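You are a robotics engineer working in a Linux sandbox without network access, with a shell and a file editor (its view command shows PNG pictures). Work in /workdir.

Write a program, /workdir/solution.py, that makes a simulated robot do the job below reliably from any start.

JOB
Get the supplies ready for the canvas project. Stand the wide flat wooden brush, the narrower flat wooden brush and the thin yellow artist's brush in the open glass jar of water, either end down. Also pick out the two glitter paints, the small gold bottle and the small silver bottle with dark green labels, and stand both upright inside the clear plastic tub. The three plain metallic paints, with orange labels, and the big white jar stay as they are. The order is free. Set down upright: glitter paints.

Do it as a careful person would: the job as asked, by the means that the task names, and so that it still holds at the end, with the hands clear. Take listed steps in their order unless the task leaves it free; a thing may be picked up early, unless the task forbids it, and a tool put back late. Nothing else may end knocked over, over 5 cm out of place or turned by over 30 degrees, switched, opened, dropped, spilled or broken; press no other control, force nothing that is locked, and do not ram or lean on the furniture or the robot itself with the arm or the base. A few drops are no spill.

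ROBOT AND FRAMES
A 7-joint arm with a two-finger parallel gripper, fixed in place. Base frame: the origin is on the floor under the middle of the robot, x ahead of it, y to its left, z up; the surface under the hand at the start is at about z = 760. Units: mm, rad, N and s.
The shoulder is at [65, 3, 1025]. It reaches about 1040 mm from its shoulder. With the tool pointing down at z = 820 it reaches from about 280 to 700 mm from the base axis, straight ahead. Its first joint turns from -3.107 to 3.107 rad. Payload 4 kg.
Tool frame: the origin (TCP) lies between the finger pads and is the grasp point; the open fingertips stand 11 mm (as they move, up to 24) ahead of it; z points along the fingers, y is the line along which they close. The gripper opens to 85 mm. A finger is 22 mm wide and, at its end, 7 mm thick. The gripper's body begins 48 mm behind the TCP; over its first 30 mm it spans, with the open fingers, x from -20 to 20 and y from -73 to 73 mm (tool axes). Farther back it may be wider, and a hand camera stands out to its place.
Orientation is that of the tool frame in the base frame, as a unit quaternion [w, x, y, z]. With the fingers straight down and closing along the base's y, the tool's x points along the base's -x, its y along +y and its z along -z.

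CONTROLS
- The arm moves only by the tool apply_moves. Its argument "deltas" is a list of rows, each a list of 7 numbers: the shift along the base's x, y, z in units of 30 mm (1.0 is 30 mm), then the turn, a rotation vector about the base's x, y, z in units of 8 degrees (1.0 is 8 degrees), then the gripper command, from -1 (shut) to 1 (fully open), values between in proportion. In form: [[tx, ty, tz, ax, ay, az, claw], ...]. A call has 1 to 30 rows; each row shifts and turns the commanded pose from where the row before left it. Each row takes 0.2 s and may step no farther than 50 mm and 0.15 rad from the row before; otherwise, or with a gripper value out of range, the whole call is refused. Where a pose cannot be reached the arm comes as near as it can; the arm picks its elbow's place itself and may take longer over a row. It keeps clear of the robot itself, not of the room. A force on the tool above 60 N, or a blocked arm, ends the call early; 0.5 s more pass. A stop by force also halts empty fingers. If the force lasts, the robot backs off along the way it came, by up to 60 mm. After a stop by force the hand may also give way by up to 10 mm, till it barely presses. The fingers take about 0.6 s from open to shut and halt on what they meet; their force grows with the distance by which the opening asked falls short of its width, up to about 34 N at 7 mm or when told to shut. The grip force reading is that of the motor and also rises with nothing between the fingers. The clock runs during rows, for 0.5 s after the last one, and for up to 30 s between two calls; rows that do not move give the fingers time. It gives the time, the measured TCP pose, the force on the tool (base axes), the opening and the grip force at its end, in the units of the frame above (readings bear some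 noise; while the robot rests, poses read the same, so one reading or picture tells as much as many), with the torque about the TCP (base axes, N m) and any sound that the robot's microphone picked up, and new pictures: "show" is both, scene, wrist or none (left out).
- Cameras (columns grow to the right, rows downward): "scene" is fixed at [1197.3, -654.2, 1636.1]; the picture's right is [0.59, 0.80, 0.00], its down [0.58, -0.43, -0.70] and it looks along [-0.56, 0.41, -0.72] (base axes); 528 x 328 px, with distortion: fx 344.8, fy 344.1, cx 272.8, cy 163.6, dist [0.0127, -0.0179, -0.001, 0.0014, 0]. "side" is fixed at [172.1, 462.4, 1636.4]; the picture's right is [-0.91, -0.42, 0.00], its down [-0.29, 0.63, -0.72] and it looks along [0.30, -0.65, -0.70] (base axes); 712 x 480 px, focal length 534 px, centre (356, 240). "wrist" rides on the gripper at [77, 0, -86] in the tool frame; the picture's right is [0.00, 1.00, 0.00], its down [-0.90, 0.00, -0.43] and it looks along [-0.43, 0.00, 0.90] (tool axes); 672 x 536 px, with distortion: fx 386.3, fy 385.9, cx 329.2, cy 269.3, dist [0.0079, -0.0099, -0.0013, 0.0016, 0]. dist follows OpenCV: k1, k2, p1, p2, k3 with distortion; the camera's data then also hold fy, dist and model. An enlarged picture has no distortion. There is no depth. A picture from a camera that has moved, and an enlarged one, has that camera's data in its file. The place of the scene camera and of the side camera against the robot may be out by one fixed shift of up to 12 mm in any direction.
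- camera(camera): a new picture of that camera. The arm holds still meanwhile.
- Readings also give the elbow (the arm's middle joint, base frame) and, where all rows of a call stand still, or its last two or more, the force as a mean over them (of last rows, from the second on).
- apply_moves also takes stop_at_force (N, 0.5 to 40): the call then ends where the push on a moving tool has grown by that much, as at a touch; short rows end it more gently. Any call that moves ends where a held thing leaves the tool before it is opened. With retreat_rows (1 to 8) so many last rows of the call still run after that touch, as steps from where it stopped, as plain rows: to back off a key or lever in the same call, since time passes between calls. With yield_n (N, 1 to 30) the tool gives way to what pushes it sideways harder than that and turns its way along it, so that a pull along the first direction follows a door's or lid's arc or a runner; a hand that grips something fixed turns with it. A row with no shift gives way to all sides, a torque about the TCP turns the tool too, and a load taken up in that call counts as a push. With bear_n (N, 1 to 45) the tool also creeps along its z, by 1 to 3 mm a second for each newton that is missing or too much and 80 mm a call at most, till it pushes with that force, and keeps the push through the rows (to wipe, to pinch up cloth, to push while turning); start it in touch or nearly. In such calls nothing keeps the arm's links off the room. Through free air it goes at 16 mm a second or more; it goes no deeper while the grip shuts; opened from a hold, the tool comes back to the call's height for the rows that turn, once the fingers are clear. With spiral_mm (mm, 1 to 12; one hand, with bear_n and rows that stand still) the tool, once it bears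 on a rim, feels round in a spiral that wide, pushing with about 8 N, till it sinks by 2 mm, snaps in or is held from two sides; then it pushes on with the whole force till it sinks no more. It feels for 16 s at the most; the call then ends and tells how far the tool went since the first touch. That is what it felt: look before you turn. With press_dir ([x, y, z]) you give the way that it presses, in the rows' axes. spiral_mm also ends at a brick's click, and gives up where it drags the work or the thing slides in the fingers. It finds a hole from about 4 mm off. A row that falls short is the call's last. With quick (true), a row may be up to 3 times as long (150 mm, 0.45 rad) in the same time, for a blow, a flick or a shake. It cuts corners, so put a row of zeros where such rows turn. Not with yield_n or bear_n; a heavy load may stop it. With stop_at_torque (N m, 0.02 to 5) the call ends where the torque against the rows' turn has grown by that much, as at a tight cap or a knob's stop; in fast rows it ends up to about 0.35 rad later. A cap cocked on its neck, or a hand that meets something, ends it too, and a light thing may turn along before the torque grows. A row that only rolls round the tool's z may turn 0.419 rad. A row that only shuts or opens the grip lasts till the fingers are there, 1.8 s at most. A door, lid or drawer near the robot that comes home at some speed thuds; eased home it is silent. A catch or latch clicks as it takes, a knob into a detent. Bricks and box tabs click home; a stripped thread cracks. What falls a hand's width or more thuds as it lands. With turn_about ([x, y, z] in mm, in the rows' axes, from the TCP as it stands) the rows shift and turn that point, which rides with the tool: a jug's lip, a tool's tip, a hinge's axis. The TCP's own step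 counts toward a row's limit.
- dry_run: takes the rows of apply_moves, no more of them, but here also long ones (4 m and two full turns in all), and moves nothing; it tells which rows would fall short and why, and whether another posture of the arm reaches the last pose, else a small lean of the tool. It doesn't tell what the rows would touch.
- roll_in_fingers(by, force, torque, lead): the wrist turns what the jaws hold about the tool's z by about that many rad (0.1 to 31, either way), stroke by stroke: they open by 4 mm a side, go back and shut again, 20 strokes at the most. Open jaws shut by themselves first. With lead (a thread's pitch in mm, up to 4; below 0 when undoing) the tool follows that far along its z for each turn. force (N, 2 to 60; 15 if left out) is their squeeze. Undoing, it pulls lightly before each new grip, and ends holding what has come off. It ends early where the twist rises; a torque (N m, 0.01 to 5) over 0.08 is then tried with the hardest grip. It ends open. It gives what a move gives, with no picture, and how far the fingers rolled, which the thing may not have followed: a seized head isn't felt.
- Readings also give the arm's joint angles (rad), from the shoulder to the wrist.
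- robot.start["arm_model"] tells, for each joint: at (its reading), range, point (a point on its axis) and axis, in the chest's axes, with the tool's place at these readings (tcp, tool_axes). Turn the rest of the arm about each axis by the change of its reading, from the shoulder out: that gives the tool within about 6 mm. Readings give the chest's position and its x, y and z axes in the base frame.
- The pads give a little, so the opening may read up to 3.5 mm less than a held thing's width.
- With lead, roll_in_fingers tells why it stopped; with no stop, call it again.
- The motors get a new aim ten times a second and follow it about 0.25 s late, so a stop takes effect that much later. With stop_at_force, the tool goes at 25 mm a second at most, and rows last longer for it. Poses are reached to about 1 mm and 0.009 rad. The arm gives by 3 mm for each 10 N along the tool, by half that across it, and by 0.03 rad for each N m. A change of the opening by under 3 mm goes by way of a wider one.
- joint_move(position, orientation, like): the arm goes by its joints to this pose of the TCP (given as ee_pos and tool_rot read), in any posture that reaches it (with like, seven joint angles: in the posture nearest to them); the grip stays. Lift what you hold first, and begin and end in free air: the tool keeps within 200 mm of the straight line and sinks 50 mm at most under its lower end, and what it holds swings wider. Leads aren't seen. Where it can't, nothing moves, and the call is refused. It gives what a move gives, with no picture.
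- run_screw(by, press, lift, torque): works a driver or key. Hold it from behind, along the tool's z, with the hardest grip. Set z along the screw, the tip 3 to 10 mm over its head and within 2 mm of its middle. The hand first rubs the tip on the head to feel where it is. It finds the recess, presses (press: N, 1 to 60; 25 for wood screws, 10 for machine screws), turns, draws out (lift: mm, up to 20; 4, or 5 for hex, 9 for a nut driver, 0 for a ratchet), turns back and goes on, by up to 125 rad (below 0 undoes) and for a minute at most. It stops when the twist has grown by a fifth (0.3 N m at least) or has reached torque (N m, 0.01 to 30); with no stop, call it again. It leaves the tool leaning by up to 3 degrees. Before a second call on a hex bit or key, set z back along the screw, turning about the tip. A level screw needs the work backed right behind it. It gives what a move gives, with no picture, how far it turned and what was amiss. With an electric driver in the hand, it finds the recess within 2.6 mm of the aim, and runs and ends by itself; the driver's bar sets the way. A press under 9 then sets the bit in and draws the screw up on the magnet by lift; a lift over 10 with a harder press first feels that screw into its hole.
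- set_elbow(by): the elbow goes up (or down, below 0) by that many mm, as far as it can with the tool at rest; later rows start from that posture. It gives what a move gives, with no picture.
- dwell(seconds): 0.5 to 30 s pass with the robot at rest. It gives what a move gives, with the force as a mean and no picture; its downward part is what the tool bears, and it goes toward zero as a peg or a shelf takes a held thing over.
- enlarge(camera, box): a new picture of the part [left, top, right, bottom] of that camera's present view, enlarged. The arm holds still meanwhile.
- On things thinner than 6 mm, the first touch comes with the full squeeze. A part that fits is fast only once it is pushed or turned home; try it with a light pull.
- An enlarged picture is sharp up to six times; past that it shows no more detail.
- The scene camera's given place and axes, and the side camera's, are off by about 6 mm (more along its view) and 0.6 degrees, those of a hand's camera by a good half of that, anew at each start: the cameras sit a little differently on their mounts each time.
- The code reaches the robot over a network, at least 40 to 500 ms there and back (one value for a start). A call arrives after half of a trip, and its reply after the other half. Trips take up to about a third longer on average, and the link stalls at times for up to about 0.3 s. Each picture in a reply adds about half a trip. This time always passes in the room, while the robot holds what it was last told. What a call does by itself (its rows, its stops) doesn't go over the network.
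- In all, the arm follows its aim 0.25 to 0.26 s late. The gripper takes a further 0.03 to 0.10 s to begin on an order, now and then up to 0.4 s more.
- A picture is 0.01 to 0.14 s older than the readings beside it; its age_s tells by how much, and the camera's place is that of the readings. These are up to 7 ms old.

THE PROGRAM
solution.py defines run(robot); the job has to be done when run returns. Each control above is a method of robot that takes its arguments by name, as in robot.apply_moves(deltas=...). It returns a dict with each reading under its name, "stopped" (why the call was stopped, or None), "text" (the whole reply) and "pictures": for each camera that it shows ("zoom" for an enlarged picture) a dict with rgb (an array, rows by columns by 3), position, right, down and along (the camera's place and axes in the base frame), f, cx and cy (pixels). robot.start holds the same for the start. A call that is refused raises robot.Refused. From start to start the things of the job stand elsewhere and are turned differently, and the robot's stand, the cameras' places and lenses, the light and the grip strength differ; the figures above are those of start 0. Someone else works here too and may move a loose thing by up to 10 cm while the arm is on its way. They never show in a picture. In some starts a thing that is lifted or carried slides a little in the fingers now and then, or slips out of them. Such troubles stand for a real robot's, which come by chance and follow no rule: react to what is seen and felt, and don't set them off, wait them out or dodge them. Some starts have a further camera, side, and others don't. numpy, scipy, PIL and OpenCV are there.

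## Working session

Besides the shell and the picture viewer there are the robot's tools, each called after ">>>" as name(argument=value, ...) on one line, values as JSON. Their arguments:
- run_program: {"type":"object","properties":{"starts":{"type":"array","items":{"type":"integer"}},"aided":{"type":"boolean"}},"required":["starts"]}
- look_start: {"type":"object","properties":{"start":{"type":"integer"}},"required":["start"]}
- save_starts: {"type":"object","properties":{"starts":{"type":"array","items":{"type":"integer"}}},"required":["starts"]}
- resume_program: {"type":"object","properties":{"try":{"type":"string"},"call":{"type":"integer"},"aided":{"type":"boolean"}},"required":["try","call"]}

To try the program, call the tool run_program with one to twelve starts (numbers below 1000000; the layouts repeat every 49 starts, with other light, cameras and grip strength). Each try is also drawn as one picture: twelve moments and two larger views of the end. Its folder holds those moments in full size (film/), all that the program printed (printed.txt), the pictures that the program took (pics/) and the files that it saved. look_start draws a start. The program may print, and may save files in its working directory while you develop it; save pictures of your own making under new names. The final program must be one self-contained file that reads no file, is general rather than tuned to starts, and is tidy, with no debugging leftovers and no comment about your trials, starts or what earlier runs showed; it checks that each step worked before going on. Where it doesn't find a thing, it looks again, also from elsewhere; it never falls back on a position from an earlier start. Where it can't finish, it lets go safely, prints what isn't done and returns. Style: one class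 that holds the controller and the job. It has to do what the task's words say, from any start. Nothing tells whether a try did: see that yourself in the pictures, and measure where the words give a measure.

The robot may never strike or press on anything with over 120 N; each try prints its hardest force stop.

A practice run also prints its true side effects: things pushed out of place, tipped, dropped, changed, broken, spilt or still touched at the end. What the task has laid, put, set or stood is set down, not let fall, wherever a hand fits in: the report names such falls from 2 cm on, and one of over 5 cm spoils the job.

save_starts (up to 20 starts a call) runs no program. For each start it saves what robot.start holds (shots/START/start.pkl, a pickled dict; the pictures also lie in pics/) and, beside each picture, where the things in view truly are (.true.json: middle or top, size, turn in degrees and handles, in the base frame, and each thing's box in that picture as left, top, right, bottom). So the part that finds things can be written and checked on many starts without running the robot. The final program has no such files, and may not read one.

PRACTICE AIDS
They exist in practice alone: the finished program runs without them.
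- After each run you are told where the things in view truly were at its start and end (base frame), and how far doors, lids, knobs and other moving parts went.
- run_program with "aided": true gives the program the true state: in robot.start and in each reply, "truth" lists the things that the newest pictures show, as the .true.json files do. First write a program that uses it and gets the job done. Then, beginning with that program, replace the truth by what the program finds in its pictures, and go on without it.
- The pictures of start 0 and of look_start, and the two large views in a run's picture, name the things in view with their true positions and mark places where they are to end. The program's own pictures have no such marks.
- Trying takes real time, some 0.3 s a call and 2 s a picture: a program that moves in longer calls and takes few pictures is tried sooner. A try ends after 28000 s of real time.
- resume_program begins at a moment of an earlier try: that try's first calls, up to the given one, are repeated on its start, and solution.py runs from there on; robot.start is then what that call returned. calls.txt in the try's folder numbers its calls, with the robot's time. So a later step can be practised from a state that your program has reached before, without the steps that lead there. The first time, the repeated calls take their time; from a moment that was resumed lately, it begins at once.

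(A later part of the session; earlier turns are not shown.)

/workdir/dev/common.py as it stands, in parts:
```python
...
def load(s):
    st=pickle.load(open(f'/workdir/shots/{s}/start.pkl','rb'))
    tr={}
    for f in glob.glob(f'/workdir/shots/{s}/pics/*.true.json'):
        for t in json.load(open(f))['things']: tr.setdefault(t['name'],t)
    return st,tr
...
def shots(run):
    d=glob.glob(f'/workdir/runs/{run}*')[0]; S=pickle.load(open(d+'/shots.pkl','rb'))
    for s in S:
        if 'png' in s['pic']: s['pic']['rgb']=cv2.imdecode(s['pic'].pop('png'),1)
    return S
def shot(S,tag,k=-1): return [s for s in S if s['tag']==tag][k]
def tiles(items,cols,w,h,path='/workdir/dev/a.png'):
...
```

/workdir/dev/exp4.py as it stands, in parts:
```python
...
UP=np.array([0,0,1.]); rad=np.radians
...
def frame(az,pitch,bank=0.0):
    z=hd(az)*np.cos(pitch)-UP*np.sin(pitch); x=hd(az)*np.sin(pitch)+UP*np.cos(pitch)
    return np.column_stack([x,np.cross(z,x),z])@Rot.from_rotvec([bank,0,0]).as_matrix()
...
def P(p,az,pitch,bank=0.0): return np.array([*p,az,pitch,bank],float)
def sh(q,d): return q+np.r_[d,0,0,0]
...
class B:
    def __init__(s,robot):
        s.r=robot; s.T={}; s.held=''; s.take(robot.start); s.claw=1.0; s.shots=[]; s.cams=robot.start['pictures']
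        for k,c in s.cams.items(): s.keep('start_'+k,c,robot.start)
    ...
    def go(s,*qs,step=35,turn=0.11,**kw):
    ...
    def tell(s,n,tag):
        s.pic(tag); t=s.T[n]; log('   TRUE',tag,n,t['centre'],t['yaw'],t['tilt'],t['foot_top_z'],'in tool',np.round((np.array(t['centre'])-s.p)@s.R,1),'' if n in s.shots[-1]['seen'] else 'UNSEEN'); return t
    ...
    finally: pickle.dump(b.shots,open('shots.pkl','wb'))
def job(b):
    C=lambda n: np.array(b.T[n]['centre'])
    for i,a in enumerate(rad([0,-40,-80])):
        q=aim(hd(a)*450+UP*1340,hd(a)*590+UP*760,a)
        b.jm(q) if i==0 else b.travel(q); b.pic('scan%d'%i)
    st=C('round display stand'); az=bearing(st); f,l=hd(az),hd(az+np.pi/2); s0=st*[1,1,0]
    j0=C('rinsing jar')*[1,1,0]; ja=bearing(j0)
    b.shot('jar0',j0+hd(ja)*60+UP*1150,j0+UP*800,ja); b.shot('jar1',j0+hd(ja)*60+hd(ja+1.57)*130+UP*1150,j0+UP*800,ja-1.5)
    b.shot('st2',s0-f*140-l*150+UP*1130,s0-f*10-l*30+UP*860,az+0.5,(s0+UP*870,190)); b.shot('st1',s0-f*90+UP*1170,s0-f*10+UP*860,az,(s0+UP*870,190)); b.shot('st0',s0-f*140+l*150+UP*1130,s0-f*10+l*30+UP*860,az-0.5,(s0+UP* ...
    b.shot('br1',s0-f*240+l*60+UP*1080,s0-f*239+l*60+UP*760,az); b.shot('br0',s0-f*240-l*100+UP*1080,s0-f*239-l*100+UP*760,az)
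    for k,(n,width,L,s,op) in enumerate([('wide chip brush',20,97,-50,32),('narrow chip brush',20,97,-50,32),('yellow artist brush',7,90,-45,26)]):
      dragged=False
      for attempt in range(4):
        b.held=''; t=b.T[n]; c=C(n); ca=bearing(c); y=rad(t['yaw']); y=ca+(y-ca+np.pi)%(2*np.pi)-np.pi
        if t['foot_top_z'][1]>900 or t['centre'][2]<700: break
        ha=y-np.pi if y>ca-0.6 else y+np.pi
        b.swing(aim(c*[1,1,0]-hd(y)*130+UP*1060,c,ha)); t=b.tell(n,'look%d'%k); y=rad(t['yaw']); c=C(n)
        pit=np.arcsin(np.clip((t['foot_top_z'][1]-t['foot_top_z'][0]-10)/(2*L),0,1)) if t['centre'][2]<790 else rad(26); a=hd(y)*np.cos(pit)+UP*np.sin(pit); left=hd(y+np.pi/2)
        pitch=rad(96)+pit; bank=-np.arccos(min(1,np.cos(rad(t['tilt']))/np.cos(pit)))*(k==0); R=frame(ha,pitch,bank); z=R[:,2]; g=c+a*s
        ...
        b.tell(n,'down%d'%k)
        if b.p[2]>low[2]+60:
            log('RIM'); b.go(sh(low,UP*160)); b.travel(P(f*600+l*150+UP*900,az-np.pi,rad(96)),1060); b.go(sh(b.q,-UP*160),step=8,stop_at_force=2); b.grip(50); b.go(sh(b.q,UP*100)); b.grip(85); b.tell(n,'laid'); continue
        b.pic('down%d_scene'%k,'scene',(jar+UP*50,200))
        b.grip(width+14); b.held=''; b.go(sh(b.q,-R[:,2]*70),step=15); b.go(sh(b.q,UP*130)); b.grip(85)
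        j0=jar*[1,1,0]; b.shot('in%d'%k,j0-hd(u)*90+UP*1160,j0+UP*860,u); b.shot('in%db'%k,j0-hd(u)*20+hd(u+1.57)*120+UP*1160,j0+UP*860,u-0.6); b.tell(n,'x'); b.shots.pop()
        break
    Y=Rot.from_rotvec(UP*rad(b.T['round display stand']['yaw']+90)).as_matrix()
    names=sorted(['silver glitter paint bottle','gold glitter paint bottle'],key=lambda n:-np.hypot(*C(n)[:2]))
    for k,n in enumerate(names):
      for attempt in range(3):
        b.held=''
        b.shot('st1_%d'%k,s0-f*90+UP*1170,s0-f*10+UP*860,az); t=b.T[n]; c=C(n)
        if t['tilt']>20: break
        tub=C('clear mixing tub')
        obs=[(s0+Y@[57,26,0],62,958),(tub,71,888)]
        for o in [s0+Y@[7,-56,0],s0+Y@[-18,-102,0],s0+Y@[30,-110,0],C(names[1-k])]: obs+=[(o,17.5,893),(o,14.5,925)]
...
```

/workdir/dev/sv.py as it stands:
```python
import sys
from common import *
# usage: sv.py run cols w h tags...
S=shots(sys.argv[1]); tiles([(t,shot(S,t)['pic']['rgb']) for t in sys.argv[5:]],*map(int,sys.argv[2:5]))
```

```bash
cd /workdir
grep -h "MOVED\|DRY\|RIM\|out of reach" runs/012*/log.txt | cut -c1-170 | head -20; echo; sed -n '/plan/,$p' runs/012_start1051/log.txt | cut -c1-190 | sed 's/glitter paint bottle//' | head -22; for d in runs/012*; do echo $d; grep -h "TRUE \(gripped\|hover\|bgripped\|bover\)" $d/log.txt | sed 's/.*in tool//' | tr -d '\n' | tr -s ' '; echo; done
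```

```text
DRY row 9, 10 (row 9: joint 4 at its end (1 is at the shoulder); short by 15.0 mm and 0.175 rad; no clear posture reaches the last pose from here; it does with the tool t
DRY row 9, 10 (row 9: joint 4 at its end (1 is at the shoulder); short by 11.0 mm and 0.105 rad; no clear posture reaches the last pose from here; it does with the tool t
go [ 437.3 -527.5 1080. ] [-147.   45.    0.] -> [ -1.7   0.1 -20. ] q [-0.6  1.2  0.7  0.   0.2  2.1 -1.6] w 85.3 g 0.1 F [0.4, 0.5, -0.3] t 25.8  [('out of reach, appro
go [ 420.5 -558.  1080. ] [-145.   49.    0.] -> [ -2.    0.9 -18.6] q [-0.7  1.2  1.5  0.  -0.7  2.  -1.5] w 85.1 g 0.1 F [-0.9, 0.7, 0.0] t 112.4  [('out of reach, appr
go [ 420.5 -558.  1080. ] [-145.   49.    0.] -> [ -0.6   1.1 -25.9] q [-0.7  1.2  1.1  0.  -0.3  2.  -1.5] w 85.3 g 0.1 F [-0.2, 0.3, 0.0] t 177.6  [('out of reach, appr
go [ 420.5 -558.  1080. ] [-145.   49.    0.] -> [ -1.4   0.9 -20. ] q [-0.7  1.2  0.7  0.   0.1  2.  -1.5] w 85.1 g 0.0 F [0.2, -0.2, 1.1] t 230.4  [('out of reach, appr

plan 3.6051217316339716 0 35
grip 38 [ 810.3  -59.2 1054.6] [-4. 50.  0.] -> [ 0.8 -1.2  0.3] q [ 0.1  0.7  0.4  1.2 -0.5  0.7  0.3] w 38.5 g 0.0 F [0.6, 0.7, 0.2] t 239.1  
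go [ 915.4   47.4 1007.5] [ 3. 35.  0.] -> [-0.6  0.7  1.8] q [ 0.2  0.8  0.2  1.1 -0.6  0.2  0.4] w 38.5 g 0.0 F [0.6, 0.0, 0.4] t 242.0  
   TRUE bpre0 silver  [926.0, 48.0, 867.0] 81.0 0 [821.0, 913.0] in tool [-110.     0.3   90.9] 
go [915.4  47.4 952.5] [ 3. 35.  0.] -> [-0.2 -0.2  0.1] q [ 0.1  0.9  0.1  1.2 -0.6  0.1  0.5] w 38.5 g 0.2 F [0.3, 0.5, -0.2] t 244.1  
   TRUE bnear0 silver  [926.0, 48.0, 867.0] 81.0 0 [821.0, 913.0] in tool [-63.8  -0.3  58.1] 
go [915.4  47.4 917.5] [ 3. 35.  0.] -> [-0.6 -0.8  0.1] q [ 0.1  0.9  0.   1.2 -0.5  0.   0.5] w 38.5 g 0.1 F [0.0, 0.0, -0.4] t 246.3  
grip 0 [915.4  47.4 917.5] [ 3. 35.  0.] -> [-0.6 -1.2  1. ] q [ 0.1  0.9  0.   1.2 -0.5  0.   0.5] w 27.5 g 22.5 F [-0.3, 0.1, 1.5] t 247.8  
   TRUE bgripped0 silver  [926.0, 47.0, 867.0] 80.0 0 [821.0, 913.0] in tool [-35.7  -0.2  38.8] 
go [ 915.4   47.4 1068.5] [ 3. 35.  0.] -> [ -1.2   1.1 -67.3] q [ 0.2  0.8  0.2  1.1 -0.5  0.2  0.4] w 0.0 g 16.6 F [0.9, -0.5, 0.8] t 250.2 stopped in row 8: the held thing left the tool; 
   TRUE blifted0 silver  [928.0, 45.0, 867.0] 83.0 0 [821.0, 913.0] in tool [-102.3    3.9   88. ] 
grip 85 [ 914.2   48.5 1001.2] [ 3. 35. -0.] -> [-0.4 -0.1 -1.6] q [ 0.2  0.8  0.2  1.1 -0.5  0.2  0.4] w 85.0 g 0.2 F [0.3, 0.7, 0.1] t 252.2  
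go [ 914.2   48.5 1080. ] [ 3. 35. -0.] -> [-0.1  0.7 -2.9] q [ 0.2  0.8  0.3  1.  -0.5  0.4  0.3] w 85.0 g 0.1 F [-0.8, 1.0, -0.2] t 253.5  
jm [ 810.3  -59.2 1080. ] [-4. 50.  0.] -> [-0.2 -0.3  0. ] q [ 0.1  0.6  0.5  1.1 -0.5  0.8  0.3] w 85.0 g 0.0 F [0.1, -0.8, 0.4] t 255.6  
go [ 810.3  -59.2 1054.6] [-4. 50.  0.] -> [ 0.2 -0.  -0. ] q [ 0.1  0.6  0.4  1.2 -0.5  0.7  0.3] w 85.0 g 0.0 F [-0.3, 0.3, -1.2] t 256.5  
plan 0.3399735037350169 0 35
grip 38 [ 810.3  -59.2 1054.6] [-4. 50.  0.] -> [ 0.2 -0.   0.3] q [ 0.1  0.6  0.4  1.2 -0.5  0.7  0.3] w 38.3 g 0.0 F [-0.1, 0.1, -0.2] t 258.5  
go [ 917.4   44.5 1007.5] [ 3. 35.  0.] -> [-0.4  0.3 -0.2] q [ 0.2  0.8  0.2  1.1 -0.6  0.2  0.4] w 38.3 g 0.1 F [-0.3, -0.3, -0.3] t 262.0  
   TRUE bpre0 silver  [928.0, 45.0, 867.0] 83.0 0 [821.0, 913.0] in tool [-108.7    0.7   89.3] 
go [917.4  44.5 952.5] [ 3. 35.  0.] -> [-0.4 -0.9 -0.3] q [ 0.1  0.9  0.1  1.2 -0.6  0.1  0.5] w 38.3 g 0.0 F [0.0, -0.3, 0.6] t 264.9  
   TRUE bnear0 silver  [928.0, 45.0, 867.0] 83.0 0 [821.0, 913.0] in tool [-63.5  -0.5  57.8] 
go [917.4  44.5 917.5] [ 3. 35.  0.] -> [0.1 0.2 0.5] q [ 0.1  1.   0.   1.2 -0.5  0.   0.5] w 38.3 g 0.1 F [0.1, 0.4, -0.4] t 267.1  
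runs/012_start1029
 [-50.3 -0.6 16.9] [-50.5 -0.7 17. ] [-50.9 -8.4 34.1] [-45.9 -1.2 18.1] [-42.6 0.1 18.9] [-44.4 -0.2 17.2] [-44.1 -0.3 17.4] [-35.7 1. 38. ] [-35.9 -0.4 37.8] [-21.5 -0.6 50.2] [-20.6 -0.5 50.1] 
runs/012_start1030

runs/012_start1034
 [-49.7 -0.6 17.9] [-49.2 -0.2 19.6] [-48.1 0. 26.9] [-48.3 0.1 27.2] [-44.8 0.1 16.6] [-44.7 -0.1 16.3] [-35.1 0.4 38.4] [-35.9 -0.6 37.9] [-21. -0.5 50. ] [-21.3 0.4 50.2] 
runs/012_start1035
 [-49.2 -1. 17.5] [-49.3 -0.6 17. ] [-49. -0.4 27.4] [-47.9 -0.4 26.6] [-44.3 -0.5 17.2] [-43.6 0.1 16.8] [-37.5 0.8 34.8] [-37.7 0.3 35.3] [-21.3 0.3 50.5] [-21.9 0.8 49.7] 
runs/012_start1040
 [-48.9 -1.2 18.3] [-49.4 -0.8 17.4] [-49.2 -0.5 25.5] [-48.6 -0.3 25.3] [-44.6 -0.2 18.8] [-45.8 -0.2 18.4] [-37. 0.6 34.9] [-38.4 -0.1 35.3] [-20.2 0. 49.9] [-19.7 -0.5 50. ] 
runs/012_start1041

runs/012_start1042
 [-49.6 -1.1 17.6] [-49.7 -0.7 17.6] [-48.2 0. 26.8] [-48.2 -0. 27.2] [-44.8 0.4 16.4] [-45.3 0.4 16.5] [-36.5 1.4 36.7] [-35.8 3.1 36.4] [-21.4 -0.1 50.4] [-20.3 0.1 50.8] 
runs/012_start1045
 [-49.8 -1.3 16.8] [-49.8 -1.1 16.6] [-49.3 -11.1 33.7] [-49.1 0.6 17.5] [-49.1 0.3 17.4] [-45.2 -0.6 17.1] [-45.2 -0.3 17.2] [-31.6 -0.5 43.8] [-31.3 0. 43.2] [-20.9 0.1 50.4] [-20.7 -0.1 49.9] 
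runs/012_start1051
 [-49. -0.9 17.6] [-48.9 -0.1 17.5] [-47.7 -1.4 26.1] [-47.9 -0.7 25.9] [-44.6 -0.2 18.1] [-47. -0.1 18.3] [-35.7 -0.2 38.8] [-36.2 0.2 38. ] [-51.9 -0.9 43.4] [-21. 0.4 50.4] [-21.2 0. 50.8] 
runs/012_start1055
 [-49.3 -1.4 18.5] [-45.9 0.2 23.4] [-49.3 -1.1 26.1] [-49.3 0.2 26.5] [-44. -0.4 18.2] [-44.5 0.4 17.6] [-37.8 0.7 35.1] [-37.9 0.3 34.8] [-25. -0.2 48.4] [-24.9 -0.2 47.9] 
runs/012_start1057
 [-49.8 -1.2 17.6] [-50. -0.4 17.6] [-47.6 -0.2 26.7] [-47.6 0. 27.4] [-44.6 0.1 17.2] [-43.8 0.1 17.1] [-37.7 0. 34.8] [-38.2 0.5 34.9] [-20.9 -0.2 50.4] [-20.5 0.5 51.3] 
```

```bash
cd /workdir; sed -n '/plan/,$p' runs/012_start1051/log.txt | cut -c1-190 | sed 's/glitter paint bottle//' | sed -n '23,34p'; echo; grep -h "^grip 0" runs/012_start10{29,34,35,40,42,45,51,55,57}/log.txt | sed 's/.* w \([0-9.]*\) g \([0-9.]*\).*/\1|\2/' | tr '\n' ' '; echo; sed -n '/look1/,/lifted1/p' runs/012_start1035/log.txt | cut -c1-200 | sed 's/narrow chip brush//' | head -22
```

```text
grip 0 [917.4  44.5 917.5] [ 3. 35.  0.] -> [ 0.1 -0.1  0.9] q [ 0.1  1.   0.   1.2 -0.5  0.   0.5] w 28.0 g 22.9 F [0.4, -0.4, 1.8] t 269.3  
   TRUE bgripped0 silver  [928.0, 45.0, 867.0] 82.0 0 [821.0, 913.0] in tool [-36.2   0.2  38. ] 
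go [ 917.4   44.5 1068.5] [ 3. 35.  0.] -> [ -0.4   1.2 -38.7] q [ 0.2  0.8  0.3  1.1 -0.6  0.3  0.4] w 0.1 g 18.7 F [-0.2, -0.1, 0.1] t 272.1 stopped in row 10: the held thing left the tool
   TRUE blifted0 silver  [930.0, 30.0, 867.0] 83.0 0 [821.0, 913.0] in tool [-126.8   16.9  102.7] 
grip 85 [ 917.    45.7 1029.8] [ 3. 35.  0.] -> [-0.4 -0.3 -2.1] q [ 0.2  0.8  0.3  1.1 -0.6  0.3  0.4] w 85.1 g 0.0 F [-0.5, -0.3, 0.2] t 274.2  
go [ 917.    45.7 1080. ] [ 3. 35.  0.] -> [-0.3 -0.4 -3.2] q [ 0.2  0.8  0.3  1.  -0.5  0.4  0.3] w 85.1 g 0.0 F [0.3, 0.9, -1.3] t 275.2  
jm [ 810.3  -59.2 1080. ] [-4. 50.  0.] -> [-0.5 -0.3  0.2] q [ 0.1  0.6  0.4  1.1 -0.4  0.7  0.3] w 85.1 g 0.0 F [-0.4, -0.4, 0.2] t 277.0  
go [ 810.3  -59.2 1054.6] [-4. 50.  0.] -> [-0.4  1.3  1.6] q [ 0.1  0.6  0.4  1.2 -0.4  0.7  0.3] w 85.1 g 0.1 F [-0.4, -0.7, 0.3] t 277.8  
plan -6.907794713302536 -40 30
grip 38 [ 810.3  -59.2 1054.6] [-4. 50.  0.] -> [-0.3  1.2  0.4] q [ 0.1  0.6  0.4  1.2 -0.4  0.7  0.3] w 37.7 g 0.0 F [-0.1, -0.1, -0.1] t 279.7  
go [ 921.1   37.  1006.5] [-38.  30.   0.] -> [0.5 0.7 1.7] q [ 0.6  1.2  1.2  0.7 -0.3  0.8 -0.9] w 37.7 g 0.0 F [1.2, -0.4, 0.3] t 283.3  
   TRUE bpre0 silver  [930.0, 30.0, 867.0] 83.0 0 [821.0, 913.0] in tool [-116.5    0.8   80.6] 

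21.3|36.7 0.0|26.5 0.0|27.2 21.4|36.3 5.5|34.4 29.3|36.9 28.1|36.9 21.5|29.3 0.2|22.5 21.5|29.5 5.6|28.0 29.4|30.0 27.9|29.6 21.2|42.0 0.1|33.9 21.7|41.6 5.4|39.7 30.2|41.9 28.5|41.9 21.0|43.0 0.3|34.0 21.9|42.9 5.9|39.8 28.9|42.7 28.2|42.5 21.2|31.7 0.0|25.1 21.9|31.4 5.6|29.5 29.2|31.9 28.6|32.1 21.0|41.8 0.3|32.1 0.0|33.9 21.6|41.6 5.7|39.7 28.1|41.6 30.4|42.1 21.2|22.4 0.0|16.1 21.3|23.3 5.8|21.0 27.5|22.5 28.0|22.9 28.0|22.7 28.0|22.9 21.2|20.8 0.0|17.0 21.6|21.1 5.8|18.8 29.1|20.7 27.9|20.7 21.1|44.3 0.0|35.4 21.6|43.8 5.6|41.5 29.0|43.9 27.7|43.7 
   TRUE look1  [682.0, -188.0, 806.0] -6.0 26 [759.0, 854.0] in tool [-4.590e+01  1.000e-01  1.711e+02] 
grip 0 [ 631.8 -182.7  976.3] [-186.   92.    0.] -> [-0.9 -0.5 -0.8] q [-0.   0.8  0.7  1.  -0.5  1.4 -2.6] w 0.1 g 33.9 F [-0.1, 0.5, 1.3] t 119.3  
go [ 604.1 -181.8  865.3] [-186.  122.    0.] -> [ 0.3  0.3 -1.1] q [-0.1  0.6  0.4  1.9 -1.4  0.4 -1.6] w 0.1 g 33.5 F [0.0, -0.4, 0.5] t 121.3  
go [ 631.5 -184.7  821.2] [-186.  122.    0.] -> [ 0.2 -0.6 -0.4] q [-0.2  0.7  0.3  1.9 -1.5  0.4 -1.4] w 0.1 g 33.1 F [0.2, -0.4, -1.1] t 123.4  
go [ 638.9 -185.5  809.3] [-186.  122.    0.] -> [-3.1  0.5  5. ] q [-0.2  0.7  0.3  1.9 -1.6  0.4 -1.4] w 0.1 g 33.8 F [0.7, 0.5, 1.3] t 125.4 stopped in row 7: the force on the tool changed by as mu
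go [ 634.3 -198.9  814.3] [-186.  122.   -0.] -> [ 0.6 -0.7 -2.4] q [-0.2  0.7  0.3  1.8 -1.6  0.4 -1.4] w 0.1 g 34.2 F [-1.6, 0.3, 1.1] t 127.6  
go [ 597.4 -195.   873.7] [-186.  122.   -0.] -> [ 1.7 -0.6 -2.6] q [-0.1  0.6  0.4  1.9 -1.3  0.4 -1.6] w 0.1 g 33.7 F [0.4, -0.6, 0.1] t 128.8  
grip 32 [ 597.4 -195.   873.7] [-186.  122.   -0.] -> [ 1.4 -0.5 -2.7] q [-0.1  0.6  0.4  1.9 -1.3  0.4 -1.6] w 31.9 g 0.1 F [0.1, 0.6, -0.6] t 130.4  
   TRUE dragged  [686.0, -195.0, 807.0] -4.0 28 [758.0, 857.0] in tool [-39.5   9.5 100.3] 
go [ 597.4 -195.  1080. ] [-186.  122.   -0.] -> [ 1.2 -0.4 -2.1] q [ 0.2  0.3  0.8  1.6 -0.7  0.9 -2.3] w 31.9 g 0.0 F [1.0, 0.5, -0.5] t 132.5  
jm [ 635.8 -191.5 1080. ] [-184.   92.    0.] -> [ 0.4 -0.4 -0.1] q [-0.1  0.8  0.8  0.6 -0.6  1.8 -2.7] w 31.9 g 0.0 F [0.0, -0.6, 0.7] t 135.9  
go [ 635.8 -191.5  976.5] [-184.   92.    0.] -> [ 0.   0.8 -0.3] q [-0.   0.8  0.7  1.  -0.5  1.5 -2.6] w 31.9 g 0.0 F [0.0, 0.4, 1.1] t 137.2  
   TRUE look1  [686.0, -195.0, 807.0] -4.0 28 [758.0, 857.0] in tool [-44.9  -0.7 170.7] 
grip 32 [ 635.8 -191.5  976.5] [-184.   92.    0.] -> [ 0.   0.8 -0.2] q [-0.   0.8  0.7  1.  -0.5  1.5 -2.6] w 31.9 g 0.0 F [0.9, 0.3, -1.4] t 138.6  
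go [ 602.8 -189.2  886.6] [-184.  122.    0.] -> [0.1 0.7 0. ] q [-0.1  0.6  0.5  1.9 -1.3  0.5 -1.7] w 31.9 g 0.0 F [0.2, -0.7, -0.6] t 140.5  
   TRUE pre1  [686.0, -195.0, 807.0] -4.0 28 [758.0, 857.0] in tool [-28.6  -0.7 111.6] 
go [ 618.7 -190.3  821.1] [-184.  122.    0.] -> [ 0.5 -0.2  0.4] q [-0.2  0.7  0.4  1.9 -1.6  0.4 -1.4] w 31.9 g 0.0 F [0.0, -0.5, 0.5] t 142.8  
   TRUE near1  [686.0, -195.0, 807.0] -4.0 28 [758.0, 857.0] in tool [-49.1  -0.   47.7] 
go [ 634.6 -191.4  795.7] [-184.  122.   -0.] -> [-5.6  0.5  8. ] q [-0.2  0.8  0.4  1.9 -1.6  0.4 -1.3] w 31.9 g 0.0 F [-0.4, -0.1, 1.0] t 145.1 stopped in row 7: the force on the tool changed by as 
grip 0 [ 629.  -190.9  803.7] [-184.  122.    0.] -> [ 0.1 -0.1  0.5] q [-0.2  0.8  0.4  1.9 -1.6  0.4 -1.3] w 21.7 g 41.6 F [-0.1, -0.5, 1.1] t 146.5  
   TRUE gripped1  [685.0, -195.0, 807.0] -4.0 28 [758.0, 856.0] in tool [-49.   -0.4  27.4] 
go [ 629.  -190.9  863.7] [-184.  122.    0.] -> [-0.1  0.2  0.7] q [-0.1  0.6  0.5  1.8 -1.3  0.5 -1.7] w 21.7 g 42.2 F [-0.1, -0.4, 0.0] t 148.2  
```

```bash
cd /workdir/dev; python3 - <<'E'
from common import *
S=shots('012_start1051'); it=[(s['tag'],s['pic']['rgb']) for s in S if s['tag'] in('bnear0','bgripped0','blifted0')][:6]
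S=shots('012_start1055'); it+=[(s['tag'],s['pic']['rgb']) for s in S if s['tag'] in('bgripped0','bover0','bgripped1')]
tiles(it,3,500,400)
E
grep -n "" ../runs/012_start1051/calls.txt | sed -n '168,184p' | cut -c1-150
```

```text
168:168 244.1 s apply_moves
169:169 244.2 s camera
170:170 246.3 s apply_moves
171:171 247.8 s apply_moves
172:172 247.9 s camera
173:173 250.2 s apply_moves
174:174 250.3 s camera
175:175 252.2 s apply_moves
176:176 253.5 s apply_moves
177:177 255.6 s joint_move
178:178 256.5 s apply_moves
179:179 256.6 s camera
180:180 258.5 s apply_moves
181:181 258.6 s dry_run
182:182 262.0 s apply_moves
183:183 262.1 s camera
184:184 264.9 s apply_moves
```

View /workdir/dev/a.png

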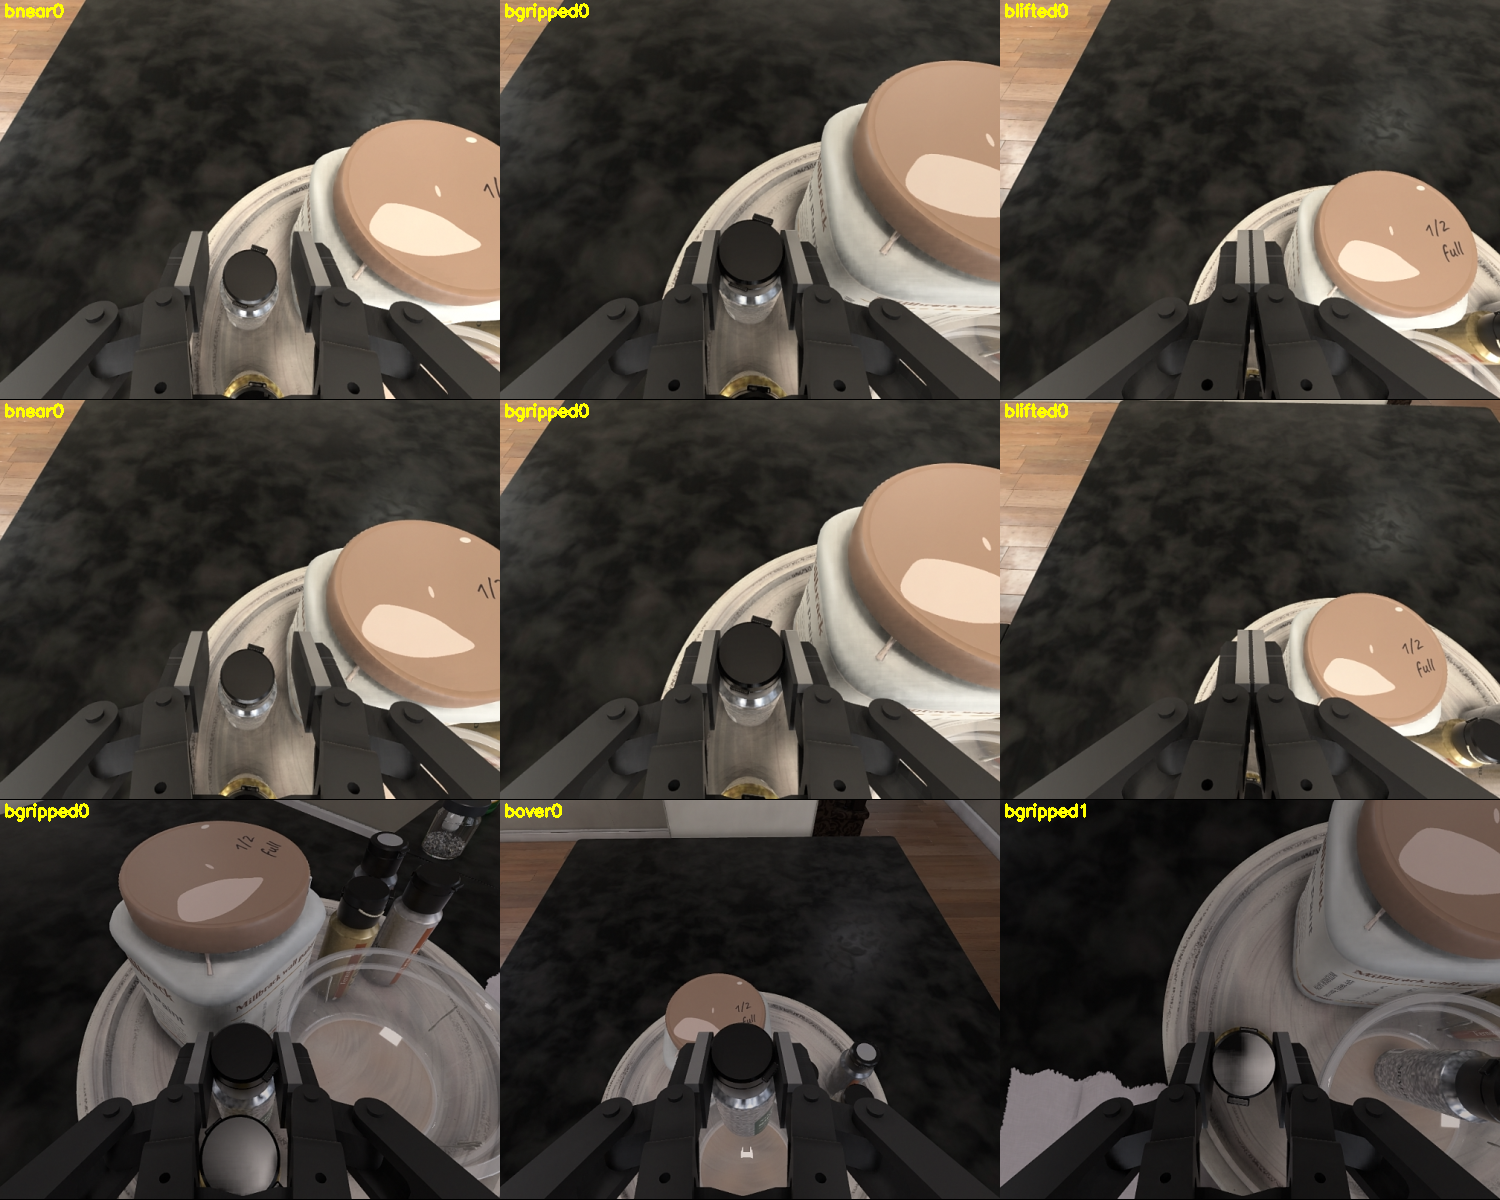

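```bash
cd /workdir; python3 - <<'E'
s=open('dev/exp4.py').read()
s=s[:s.index('def job(b):')]
open('dev/base4.py','w').write(s)
E
cat > dev/exp5.py <<'E'
def job(b):
    from scipy.optimize import least_squares
    b.q=P(b.p,*least_squares(lambda e:(frame(*e)-b.R).ravel(),[0,0.6,0]).x); b.cR=b.R.copy(); b.claw=-1.0
    n='silver glitter paint bottle'; b.held=n
    for i in range(14):
        b.go(sh(b.q,UP*(3 if i<8 else 10)),step=15); b.tell(n,'up')
E
sed -i "s/s.cams=robot.start\['pictures'\]/s.cams=robot.start.get('pictures') or {}/" dev/base4.py; cat dev/base4.py dev/exp5.py > solution.py
```

```text
(no output)
```

>>> resume_program(try="012_start1051", call=172, aided=true)

```text
start 1051: the program ran to its end; ended at 263 s after 28 calls; force stops 0; side effects: silver glitter/cap is still touched; silver glitter/flip is still touched; picture: runs/013_start1051/film.png
truly, at the start (base frame, mm): wide chip brush middle [686.0, -132.0, 803.0], turned -10.0 degrees; rinsing jar middle [340.0, -128.0, 817.0], turned 95.0 degrees; round display stand middle [904.0, -66.0, 794.0], turned -90.0 degrees; narrow chip brush middle [682.0, -88.0, 806.0], turned -6.0 degrees; yellow artist brush middle [675.0, -64.0, 802.0], turned 0.0 degrees; gold glitter paint bottle middle [865.0, 43.0, 867.0], turned -93.0 degrees; clear mixing tub middle [843.0, -67.0, 854.0], turned -90.0 degrees; silver glitter paint bottle middle [926.0, 48.0, 867.0], turned 81.0 degrees
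truly, at the end (base frame, mm): wide chip brush middle [335.0, -148.0, 852.0], turned 72.0 degrees; rinsing jar middle [340.0, -128.0, 817.0], turned 95.0 degrees; round display stand middle [904.0, -66.0, 794.0], turned -90.0 degrees; narrow chip brush middle [338.0, -139.0, 852.0], turned 75.0 degrees; yellow artist brush middle [340.0, -124.0, 847.0], turned 77.0 degrees; gold glitter paint bottle middle [865.0, 43.0, 867.0], turned -93.0 degrees; clear mixing tub middle [843.0, -67.0, 854.0], turned -90.0 degrees; silver glitter paint bottle middle [927.0, 48.0, 938.0], turned 81.0 degrees; silver glitter paint flip lid middle [928.0, 48.0, 990.0], turned to -0.0 degrees (shut 0.0, open 150.0); black bottle cap middle [927.0, 48.0, 979.0], turned 81.0 degrees; gold glitter paint flip lid middle [865.0, 43.0, 919.0], turned to -0.0 degrees (shut 0.0, open 150.0); black bottle cap middle [865.0, 43.0, 908.0], turned -93.0 degrees; brown jar lid middle [961.0, -40.0, 945.0], turned -89.0 degrees; base paint jar middle [961.0, -40.0, 885.0], turned -89.0 degrees; gold paint flip lid middle [911.0, -122.0, 919.0], turned to -0.0 degrees (shut 0.0, open 150.0); black bottle cap middle [911.0, -122.0, 908.0], turned -98.0 degrees
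truly, parts that move: gold glitter paint flip lid turns from 0 (shut) to 150 (open) degrees: -0 at the start, -0 to -0 on the way, -0 at the end; pearl paint flip lid turns from 0 (shut) to 150 (open) degrees: -0 at the start, -0 to -0 on the way, -0 at the end; gold paint flip lid turns from 0 (shut) to 150 (open) degrees: -0 at the start, -0 to -0 on the way, -0 at the end; silver paint flip lid turns from 0 (shut) to 150 (open) degrees: -0 at the start, -0 to -0 on the way, -0 at the end; silver glitter paint flip lid turns from 0 (shut) to 150 (open) degrees: -0 at the start, -0 to -0 on the way, -0 at the end
```

```bash
cd /workdir; cat runs/013_start1051/log.txt | sed 's/silver glitter paint bottle//; s/q \[[^]]*\]//; s/\[ *3. 35. *-*0.\]//' | paste - - | tr -s ' ' | cut -c1-220
```

```text
go [915.2 47. 921.5] -> [-0.3 0.2 -2.6] w 27.5 g 22.4 F [-0.1, -0.5, -1.8] t 248.0 	 TRUE up [926.0, 48.0, 869.0] 80.0 1 [823.0, 915.0] in tool [-34.3 -0.3 37.9] 
go [915.2 47. 924.5] -> [-0.1 0.4 -0.7] w 27.5 g 22.4 F [0.0, 0.5, -0.5] t 249.1 	 TRUE up [926.0, 48.0, 873.0] 80.0 1 [826.0, 919.0] in tool [-35.2 -0.1 38.2] 
go [915.2 47. 927.5] -> [ 0.2 0. -0.3] w 27.5 g 22.4 F [-0.4, 1.0, -2.1] t 250.1 	 TRUE up [926.0, 47.0, 876.0] 80.0 1 [829.0, 922.0] in tool [-35.8 0.5 38.1] 
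go [915.2 47. 930.5] -> [0.5 0.8 0. ] w 28.1 g 0.0 F [0.7, -0.7, -0.3] t 251.2 	 TRUE up [927.0, 48.0, 867.0] 81.0 1 [821.0, 913.0] in tool [-45.4 0.3 45.8] 
go [915.2 47. 933.5] -> [ 1.4 1.1 -1.3] w 27.7 g 22.4 F [0.0, 0.6, -0.5] t 252.3 	 TRUE up [928.0, 48.0, 869.0] 81.0 1 [822.0, 915.0] in tool [-45. 0.6 45.8] 
go [915.2 47. 936.5] -> [ 1.5 -0.3 -0.8] w 27.7 g 22.7 F [0.1, 0.0, -1.1] t 253.4 	 TRUE up [928.0, 47.0, 872.0] 81.0 1 [826.0, 918.0] in tool [-45.6 0.2 45.9] 
go [915.2 47. 939.5] -> [ 0.2 0.1 -0.2] w 27.7 g 22.8 F [0.1, -0.4, -1.3] t 254.5 	 TRUE up [927.0, 47.0, 876.0] 81.0 1 [829.0, 922.0] in tool [-45.1 0.6 45.9] 
go [915.2 47. 942.5] -> [ 0.2 -0.2 -1.2] w 27.7 g 23.3 F [-0.1, 0.6, -1.6] t 255.6 	 TRUE up [927.0, 47.0, 878.0] 81.0 1 [832.0, 924.0] in tool [-45.1 0.3 45.9] 
go [915.2 47. 952.5] -> [-0.1 0. -0.7] w 27.7 g 22.8 F [-0.7, -0.1, -1.2] t 256.6 	 TRUE up [927.0, 47.0, 888.0] 81.0 1 [842.0, 934.0] in tool [-45.3 0.6 46.5] 
go [915.2 47. 962.5] -> [-0.2 0.2 -1.4] w 27.7 g 23.3 F [0.3, 0.6, -1.3] t 257.8 	 TRUE up [927.0, 47.0, 897.0] 81.0 1 [851.0, 943.0] in tool [-45.4 0.8 46.8] 
go [915.2 47. 972.5] -> [ 0.3 0.4 -0.1] w 27.7 g 22.7 F [0.3, -0.1, -0.8] t 258.8 	 TRUE up [927.0, 47.0, 909.0] 81.0 1 [862.0, 955.0] in tool [-45.2 0.8 45.9] 
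go [915.2 47. 982.5] -> [-0.3 -0.3 -1. ] w 27.7 g 22.1 F [0.1, -1.3, -1.3] t 259.9 	 TRUE up [927.0, 47.0, 918.0] 81.0 1 [871.0, 964.0] in tool [-44.9 0.2 46.5] 
go [915.2 47. 992.5] -> [-0.2 0.4 -1.4] w 27.7 g 22.3 F [0.7, 1.3, -0.3] t 261.1 	 TRUE up [926.0, 47.0, 927.0] 81.0 1 [881.0, 974.0] in tool [-46. 0.8 46. ] 
go [ 915.2 47. 1002.5] -> [ 0.5 0.9 -0.3] w 27.7 g 23.0 F [0.3, -0.8, -0.7] t 262.3 	 TRUE up [927.0, 48.0, 938.0] 81.0 1 [892.0, 984.0] in tool [-46. 0.3 46.2] 
```

```bash
cd /workdir/dev
python3 - <<'E'
from common import *
for d in sorted(glob.glob('../runs/01[012]*')):
    S=pickle.load(open(d+'/shots.pkl','rb')); first={}; was=set()
    for s in S:
        was.add(s['held'])
        for n,t in s['T'].items():
            if 'cap' in n or 'lid' in n or n in was: continue
            o=first.setdefault(n,t)
            if np.linalg.norm(np.array(o['centre'])-t['centre'])>3: print(d[8:],s['tag'],n,o['centre'],t['centre']); first[n]=t
E
python3 - <<'E'
import sys; sys.path.insert(0,'/workdir/dev')
from common import *
it=[]
for r in ['012_start1029','012_start1030','012_start1040','012_start1055']:
    S=shots(r); it+=[(r[-4:]+t,shot(S,t)['pic']['rgb']) for t in ('scan0','scan1','scan2','jar0')]
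tiles(it,4,448,358)
E
```

```text
011_start1032 gripped1 yellow artist brush [675.0, -14.0, 802.0] [672.0, -13.0, 802.0]
012_start1040 gripped1 yellow artist brush [675.0, -14.0, 802.0] [674.0, -18.0, 802.0]
012_start1042 gripped1 yellow artist brush [675.0, -114.0, 802.0] [673.0, -117.0, 802.0]
012_start1045 gripped1 yellow artist brush [675.0, 136.0, 802.0] [671.0, 136.0, 801.0]
012_start1057 gripped1 yellow artist brush [675.0, 36.0, 802.0] [670.0, 39.0, 801.0]
```

View /workdir/dev/a.png

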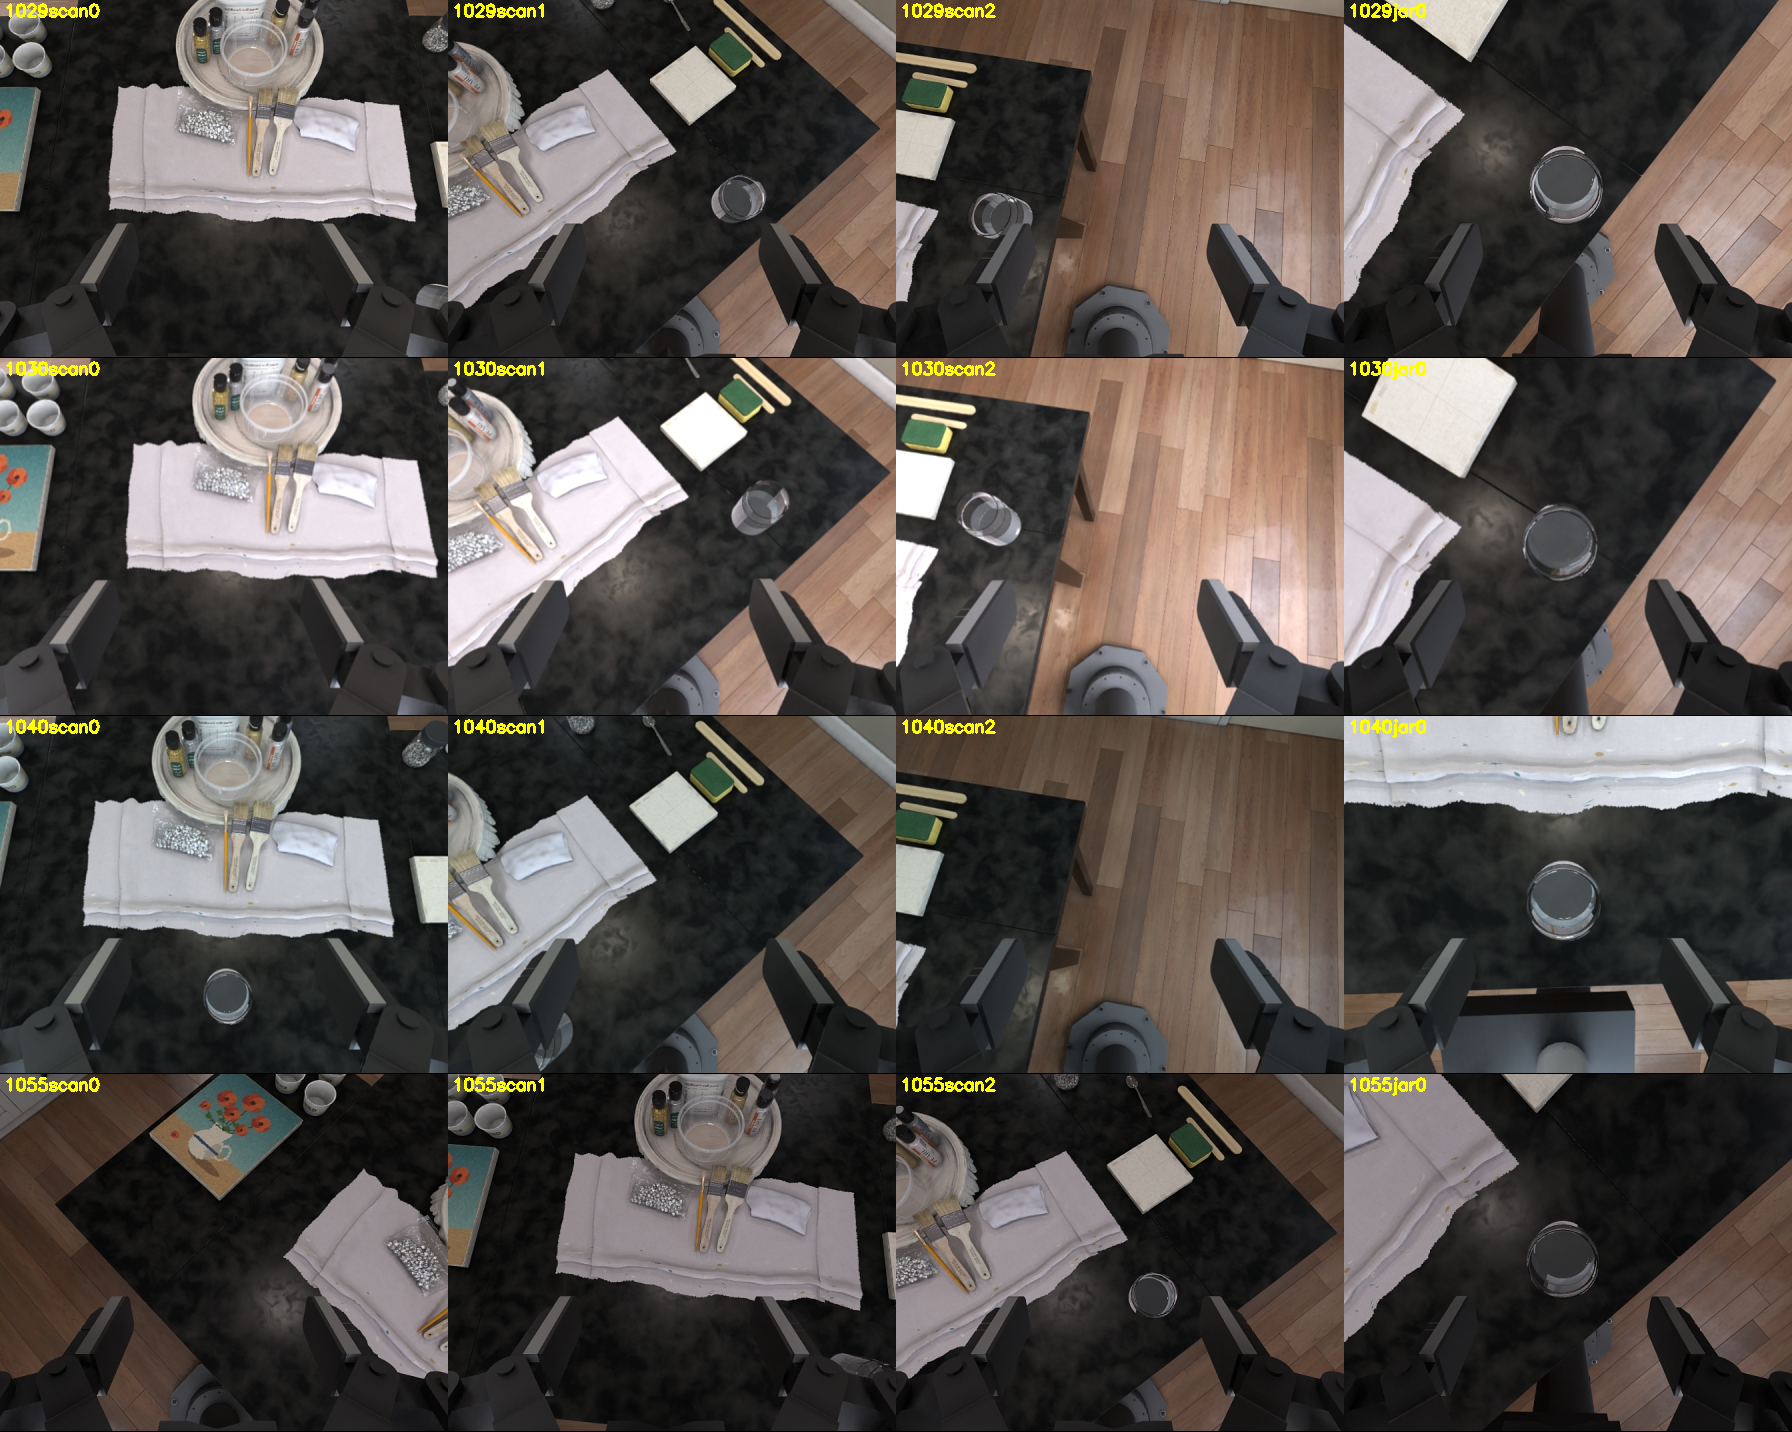

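```bash
cd /workdir/dev; cat > t_cal.py <<'E'
from common import *
import time, itertools
from scipy.optimize import least_squares
from scipy.spatial.transform import Rotation as Rot
def feats(c):
    g=cv2.cvtColor(c['rgb'],cv2.COLOR_RGB2GRAY); m=np.full(g.shape,255,np.uint8); m[320:,:230]=0; m[320:,430:]=0
    k,d=cv2.SIFT_create(1500,contrastThreshold=0.02).detectAndCompute(g,m)
    K=np.array([[c['f'],0,c['cx']],[0,c['fy'],c['cy']],[0,0,1]])
    u=cv2.undistortPoints(np.array([p.pt for p in k])[:,None]+OFF,K,np.array(c['dist']))[:,0]
    r=np.c_[u,np.ones(len(u))]; return r/np.linalg.norm(r,axis=1)[:,None],d
OFF=0.0
def axes(c): return np.column_stack([c['right'],c['down'],c['along']])
def calib(cs):
    F=[feats(c) for c in cs]; M=[]
    for i,j in itertools.combinations(range(len(cs)),2):
        m=[(a.queryIdx,a.trainIdx) for a,b in cv2.BFMatcher().knnMatch(F[i][1],F[j][1],2) if a.distance<0.7*b.distance]
        if m: m=np.array(m); M.append((i,j,F[i][0][m[:,0]],F[j][0][m[:,1]]))
    def res(x):
        out=[]; T=Rot.from_rotvec(x[3:]/500).as_matrix()
        for i,j,a,b in M:
            A,B=axes(cs[i]),axes(cs[j]); a=a@(A@T).T; b=b@(B@T).T
            d=np.array(cs[j]['position'])+B@x[:3]-cs[i]['position']-A@x[:3]
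            out.append(np.cross(a,b)@d/np.hypot(np.linalg.norm(np.cross(a,d),axis=1),np.linalg.norm(np.cross(b,d),axis=1))*386)
        return np.concatenate(out+[x*0.15])
    x=np.zeros(6)
    for sc in (3,1,0.4): r=least_squares(res,x,loss='cauchy',f_scale=sc); x=r.x
    e=np.abs(res(x)); return x,(e<1).sum(),np.median(e[e<2]),np.median(np.abs(res(x*0))[e<2])
if __name__=='__main__':
  out={}
  for d in sorted(glob.glob('../runs/01[012]*')):
    S=shots(d[8:]); tags={s['tag'] for s in S}
    if 'look0' not in tags or d[8:11]=='010': continue
    for T in (['scan0','scan1','st0','st1','st2','br0','br1','look0'],['scan0','scan1','br0','br1','look0'],['scan0','scan1','st0','st1','st2','br0','br1']):
        t=time.time(); x,n,e,e0=calib([shot(S,k,0)['pic'] for k in T]); print(d[8:],x.round(1),n,round(e,2),round(e0,2),round(time.time()-t,1)); out.setdefault(d[8:],x)
  pickle.dump(out,open('cal.pkl','wb'))
E
python3 t_cal.py
```

```text
011_start1032 [ 0.7  1.6  5.3 -0.6  0.5 -0.7] 341 0.18 1.03 3.9
011_start1032 [ 0.7  2.6  3.3  0.3  0.5 -1. ] 237 0.16 0.58 1.9
011_start1032 [ 1.   1.4  5.3 -0.8  0.4 -0.9] 254 0.17 0.59 2.9
012_start1029 [-2.3 -2.  -3.5 -3.6 -1.4  0.5] 373 0.19 1.11 3.5
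012_start1029 [-2.3 -1.3 -5.3 -3.  -1.4  0.7] 279 0.19 1.11 2.0
012_start1029 [-2.6 -1.9 -3.5 -3.5 -1.3  0.6] 249 0.19 0.91 2.6
012_start1034 [ 4.   1.3 -7.  -0.8  0.6 -1.1] 381 0.19 1.6 4.4
012_start1034 [ 4.1  1.5 -7.5 -0.7  0.5 -1.1] 267 0.18 1.24 2.2
012_start1034 [ 3.7  1.1 -7.2 -0.8  0.7 -1.1] 266 0.16 1.18 3.1
012_start1035 [-0.7 -3.  -1.1  2.6  2.5 -1.7] 429 0.17 1.04 4.7
012_start1035 [-0.6 -2.8 -1.2  2.8  2.4 -1.9] 313 0.18 1.28 2.4
012_start1035 [-0.4 -3.7 -1.4  2.4  2.2 -1.9] 272 0.18 0.8 3.5
012_start1040 [-1.8 -0.5  4.4 -3.4  1.4  0.8] 381 0.15 0.72 4.1
012_start1040 [-1.9  0.5  1.9 -2.7  1.5  1. ] 270 0.17 0.38 2.0
012_start1040 [-2.1 -0.2  4.4 -3.5  1.6  0.9] 266 0.14 0.62 2.9
012_start1042 [-1.7  3.3  5.8  4.3  1.1  0.8] 395 0.13 0.73 4.0
012_start1042 [-1.8  3.9  4.4  4.7  1.2  0.9] 279 0.14 0.52 1.8
012_start1042 [-1.6  3.2  5.7  4.4  1.1  0.7] 259 0.13 0.62 2.7
012_start1045 [-3.4 -1.   3.7 -1.9 -0.6 -1.9] 364 0.16 0.68 3.2
012_start1045 [-3.5 -0.6  2.9 -1.5 -0.6 -2.1] 248 0.14 0.73 1.8
012_start1045 [-2.9 -0.9  3.8 -1.9 -0.9 -2.1] 267 0.16 0.52 2.4
012_start1051 [-2.9 -0.2 -1.6 -2.6  0.5  0.8] 348 0.17 0.95 3.5
012_start1051 [-2.9  1.4 -5.6 -1.4  0.6  0.8] 247 0.15 1.19 1.9
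012_start1051 [-3.1  0.1 -1.3 -2.8  0.8  0.9] 235 0.16 0.56 2.6
012_start1055 [ 0.1 -1.7 -6.1 -2.   1.8  0.6] 217 0.19 0.94 3.0
012_start1055 [ 0.2 -2.1 -5.2 -2.5  1.7  0.4] 143 0.19 0.63 1.6
012_start1055 [ 0.  -1.5 -6.2 -1.9  1.7  0.5] 163 0.18 0.61 2.4
012_start1057 [ 0.2  0.2 -4.8 -0.6 -0.5  1.3] 328 0.17 0.49 3.0
012_start1057 [ 0.2 -0.6 -3.  -1.2 -0.6  1.2] 258 0.18 0.4 1.8
012_start1057 [ 0.2  0.  -5.  -0.4 -0.5  1.2] 225 0.14 0.46 2.7
```

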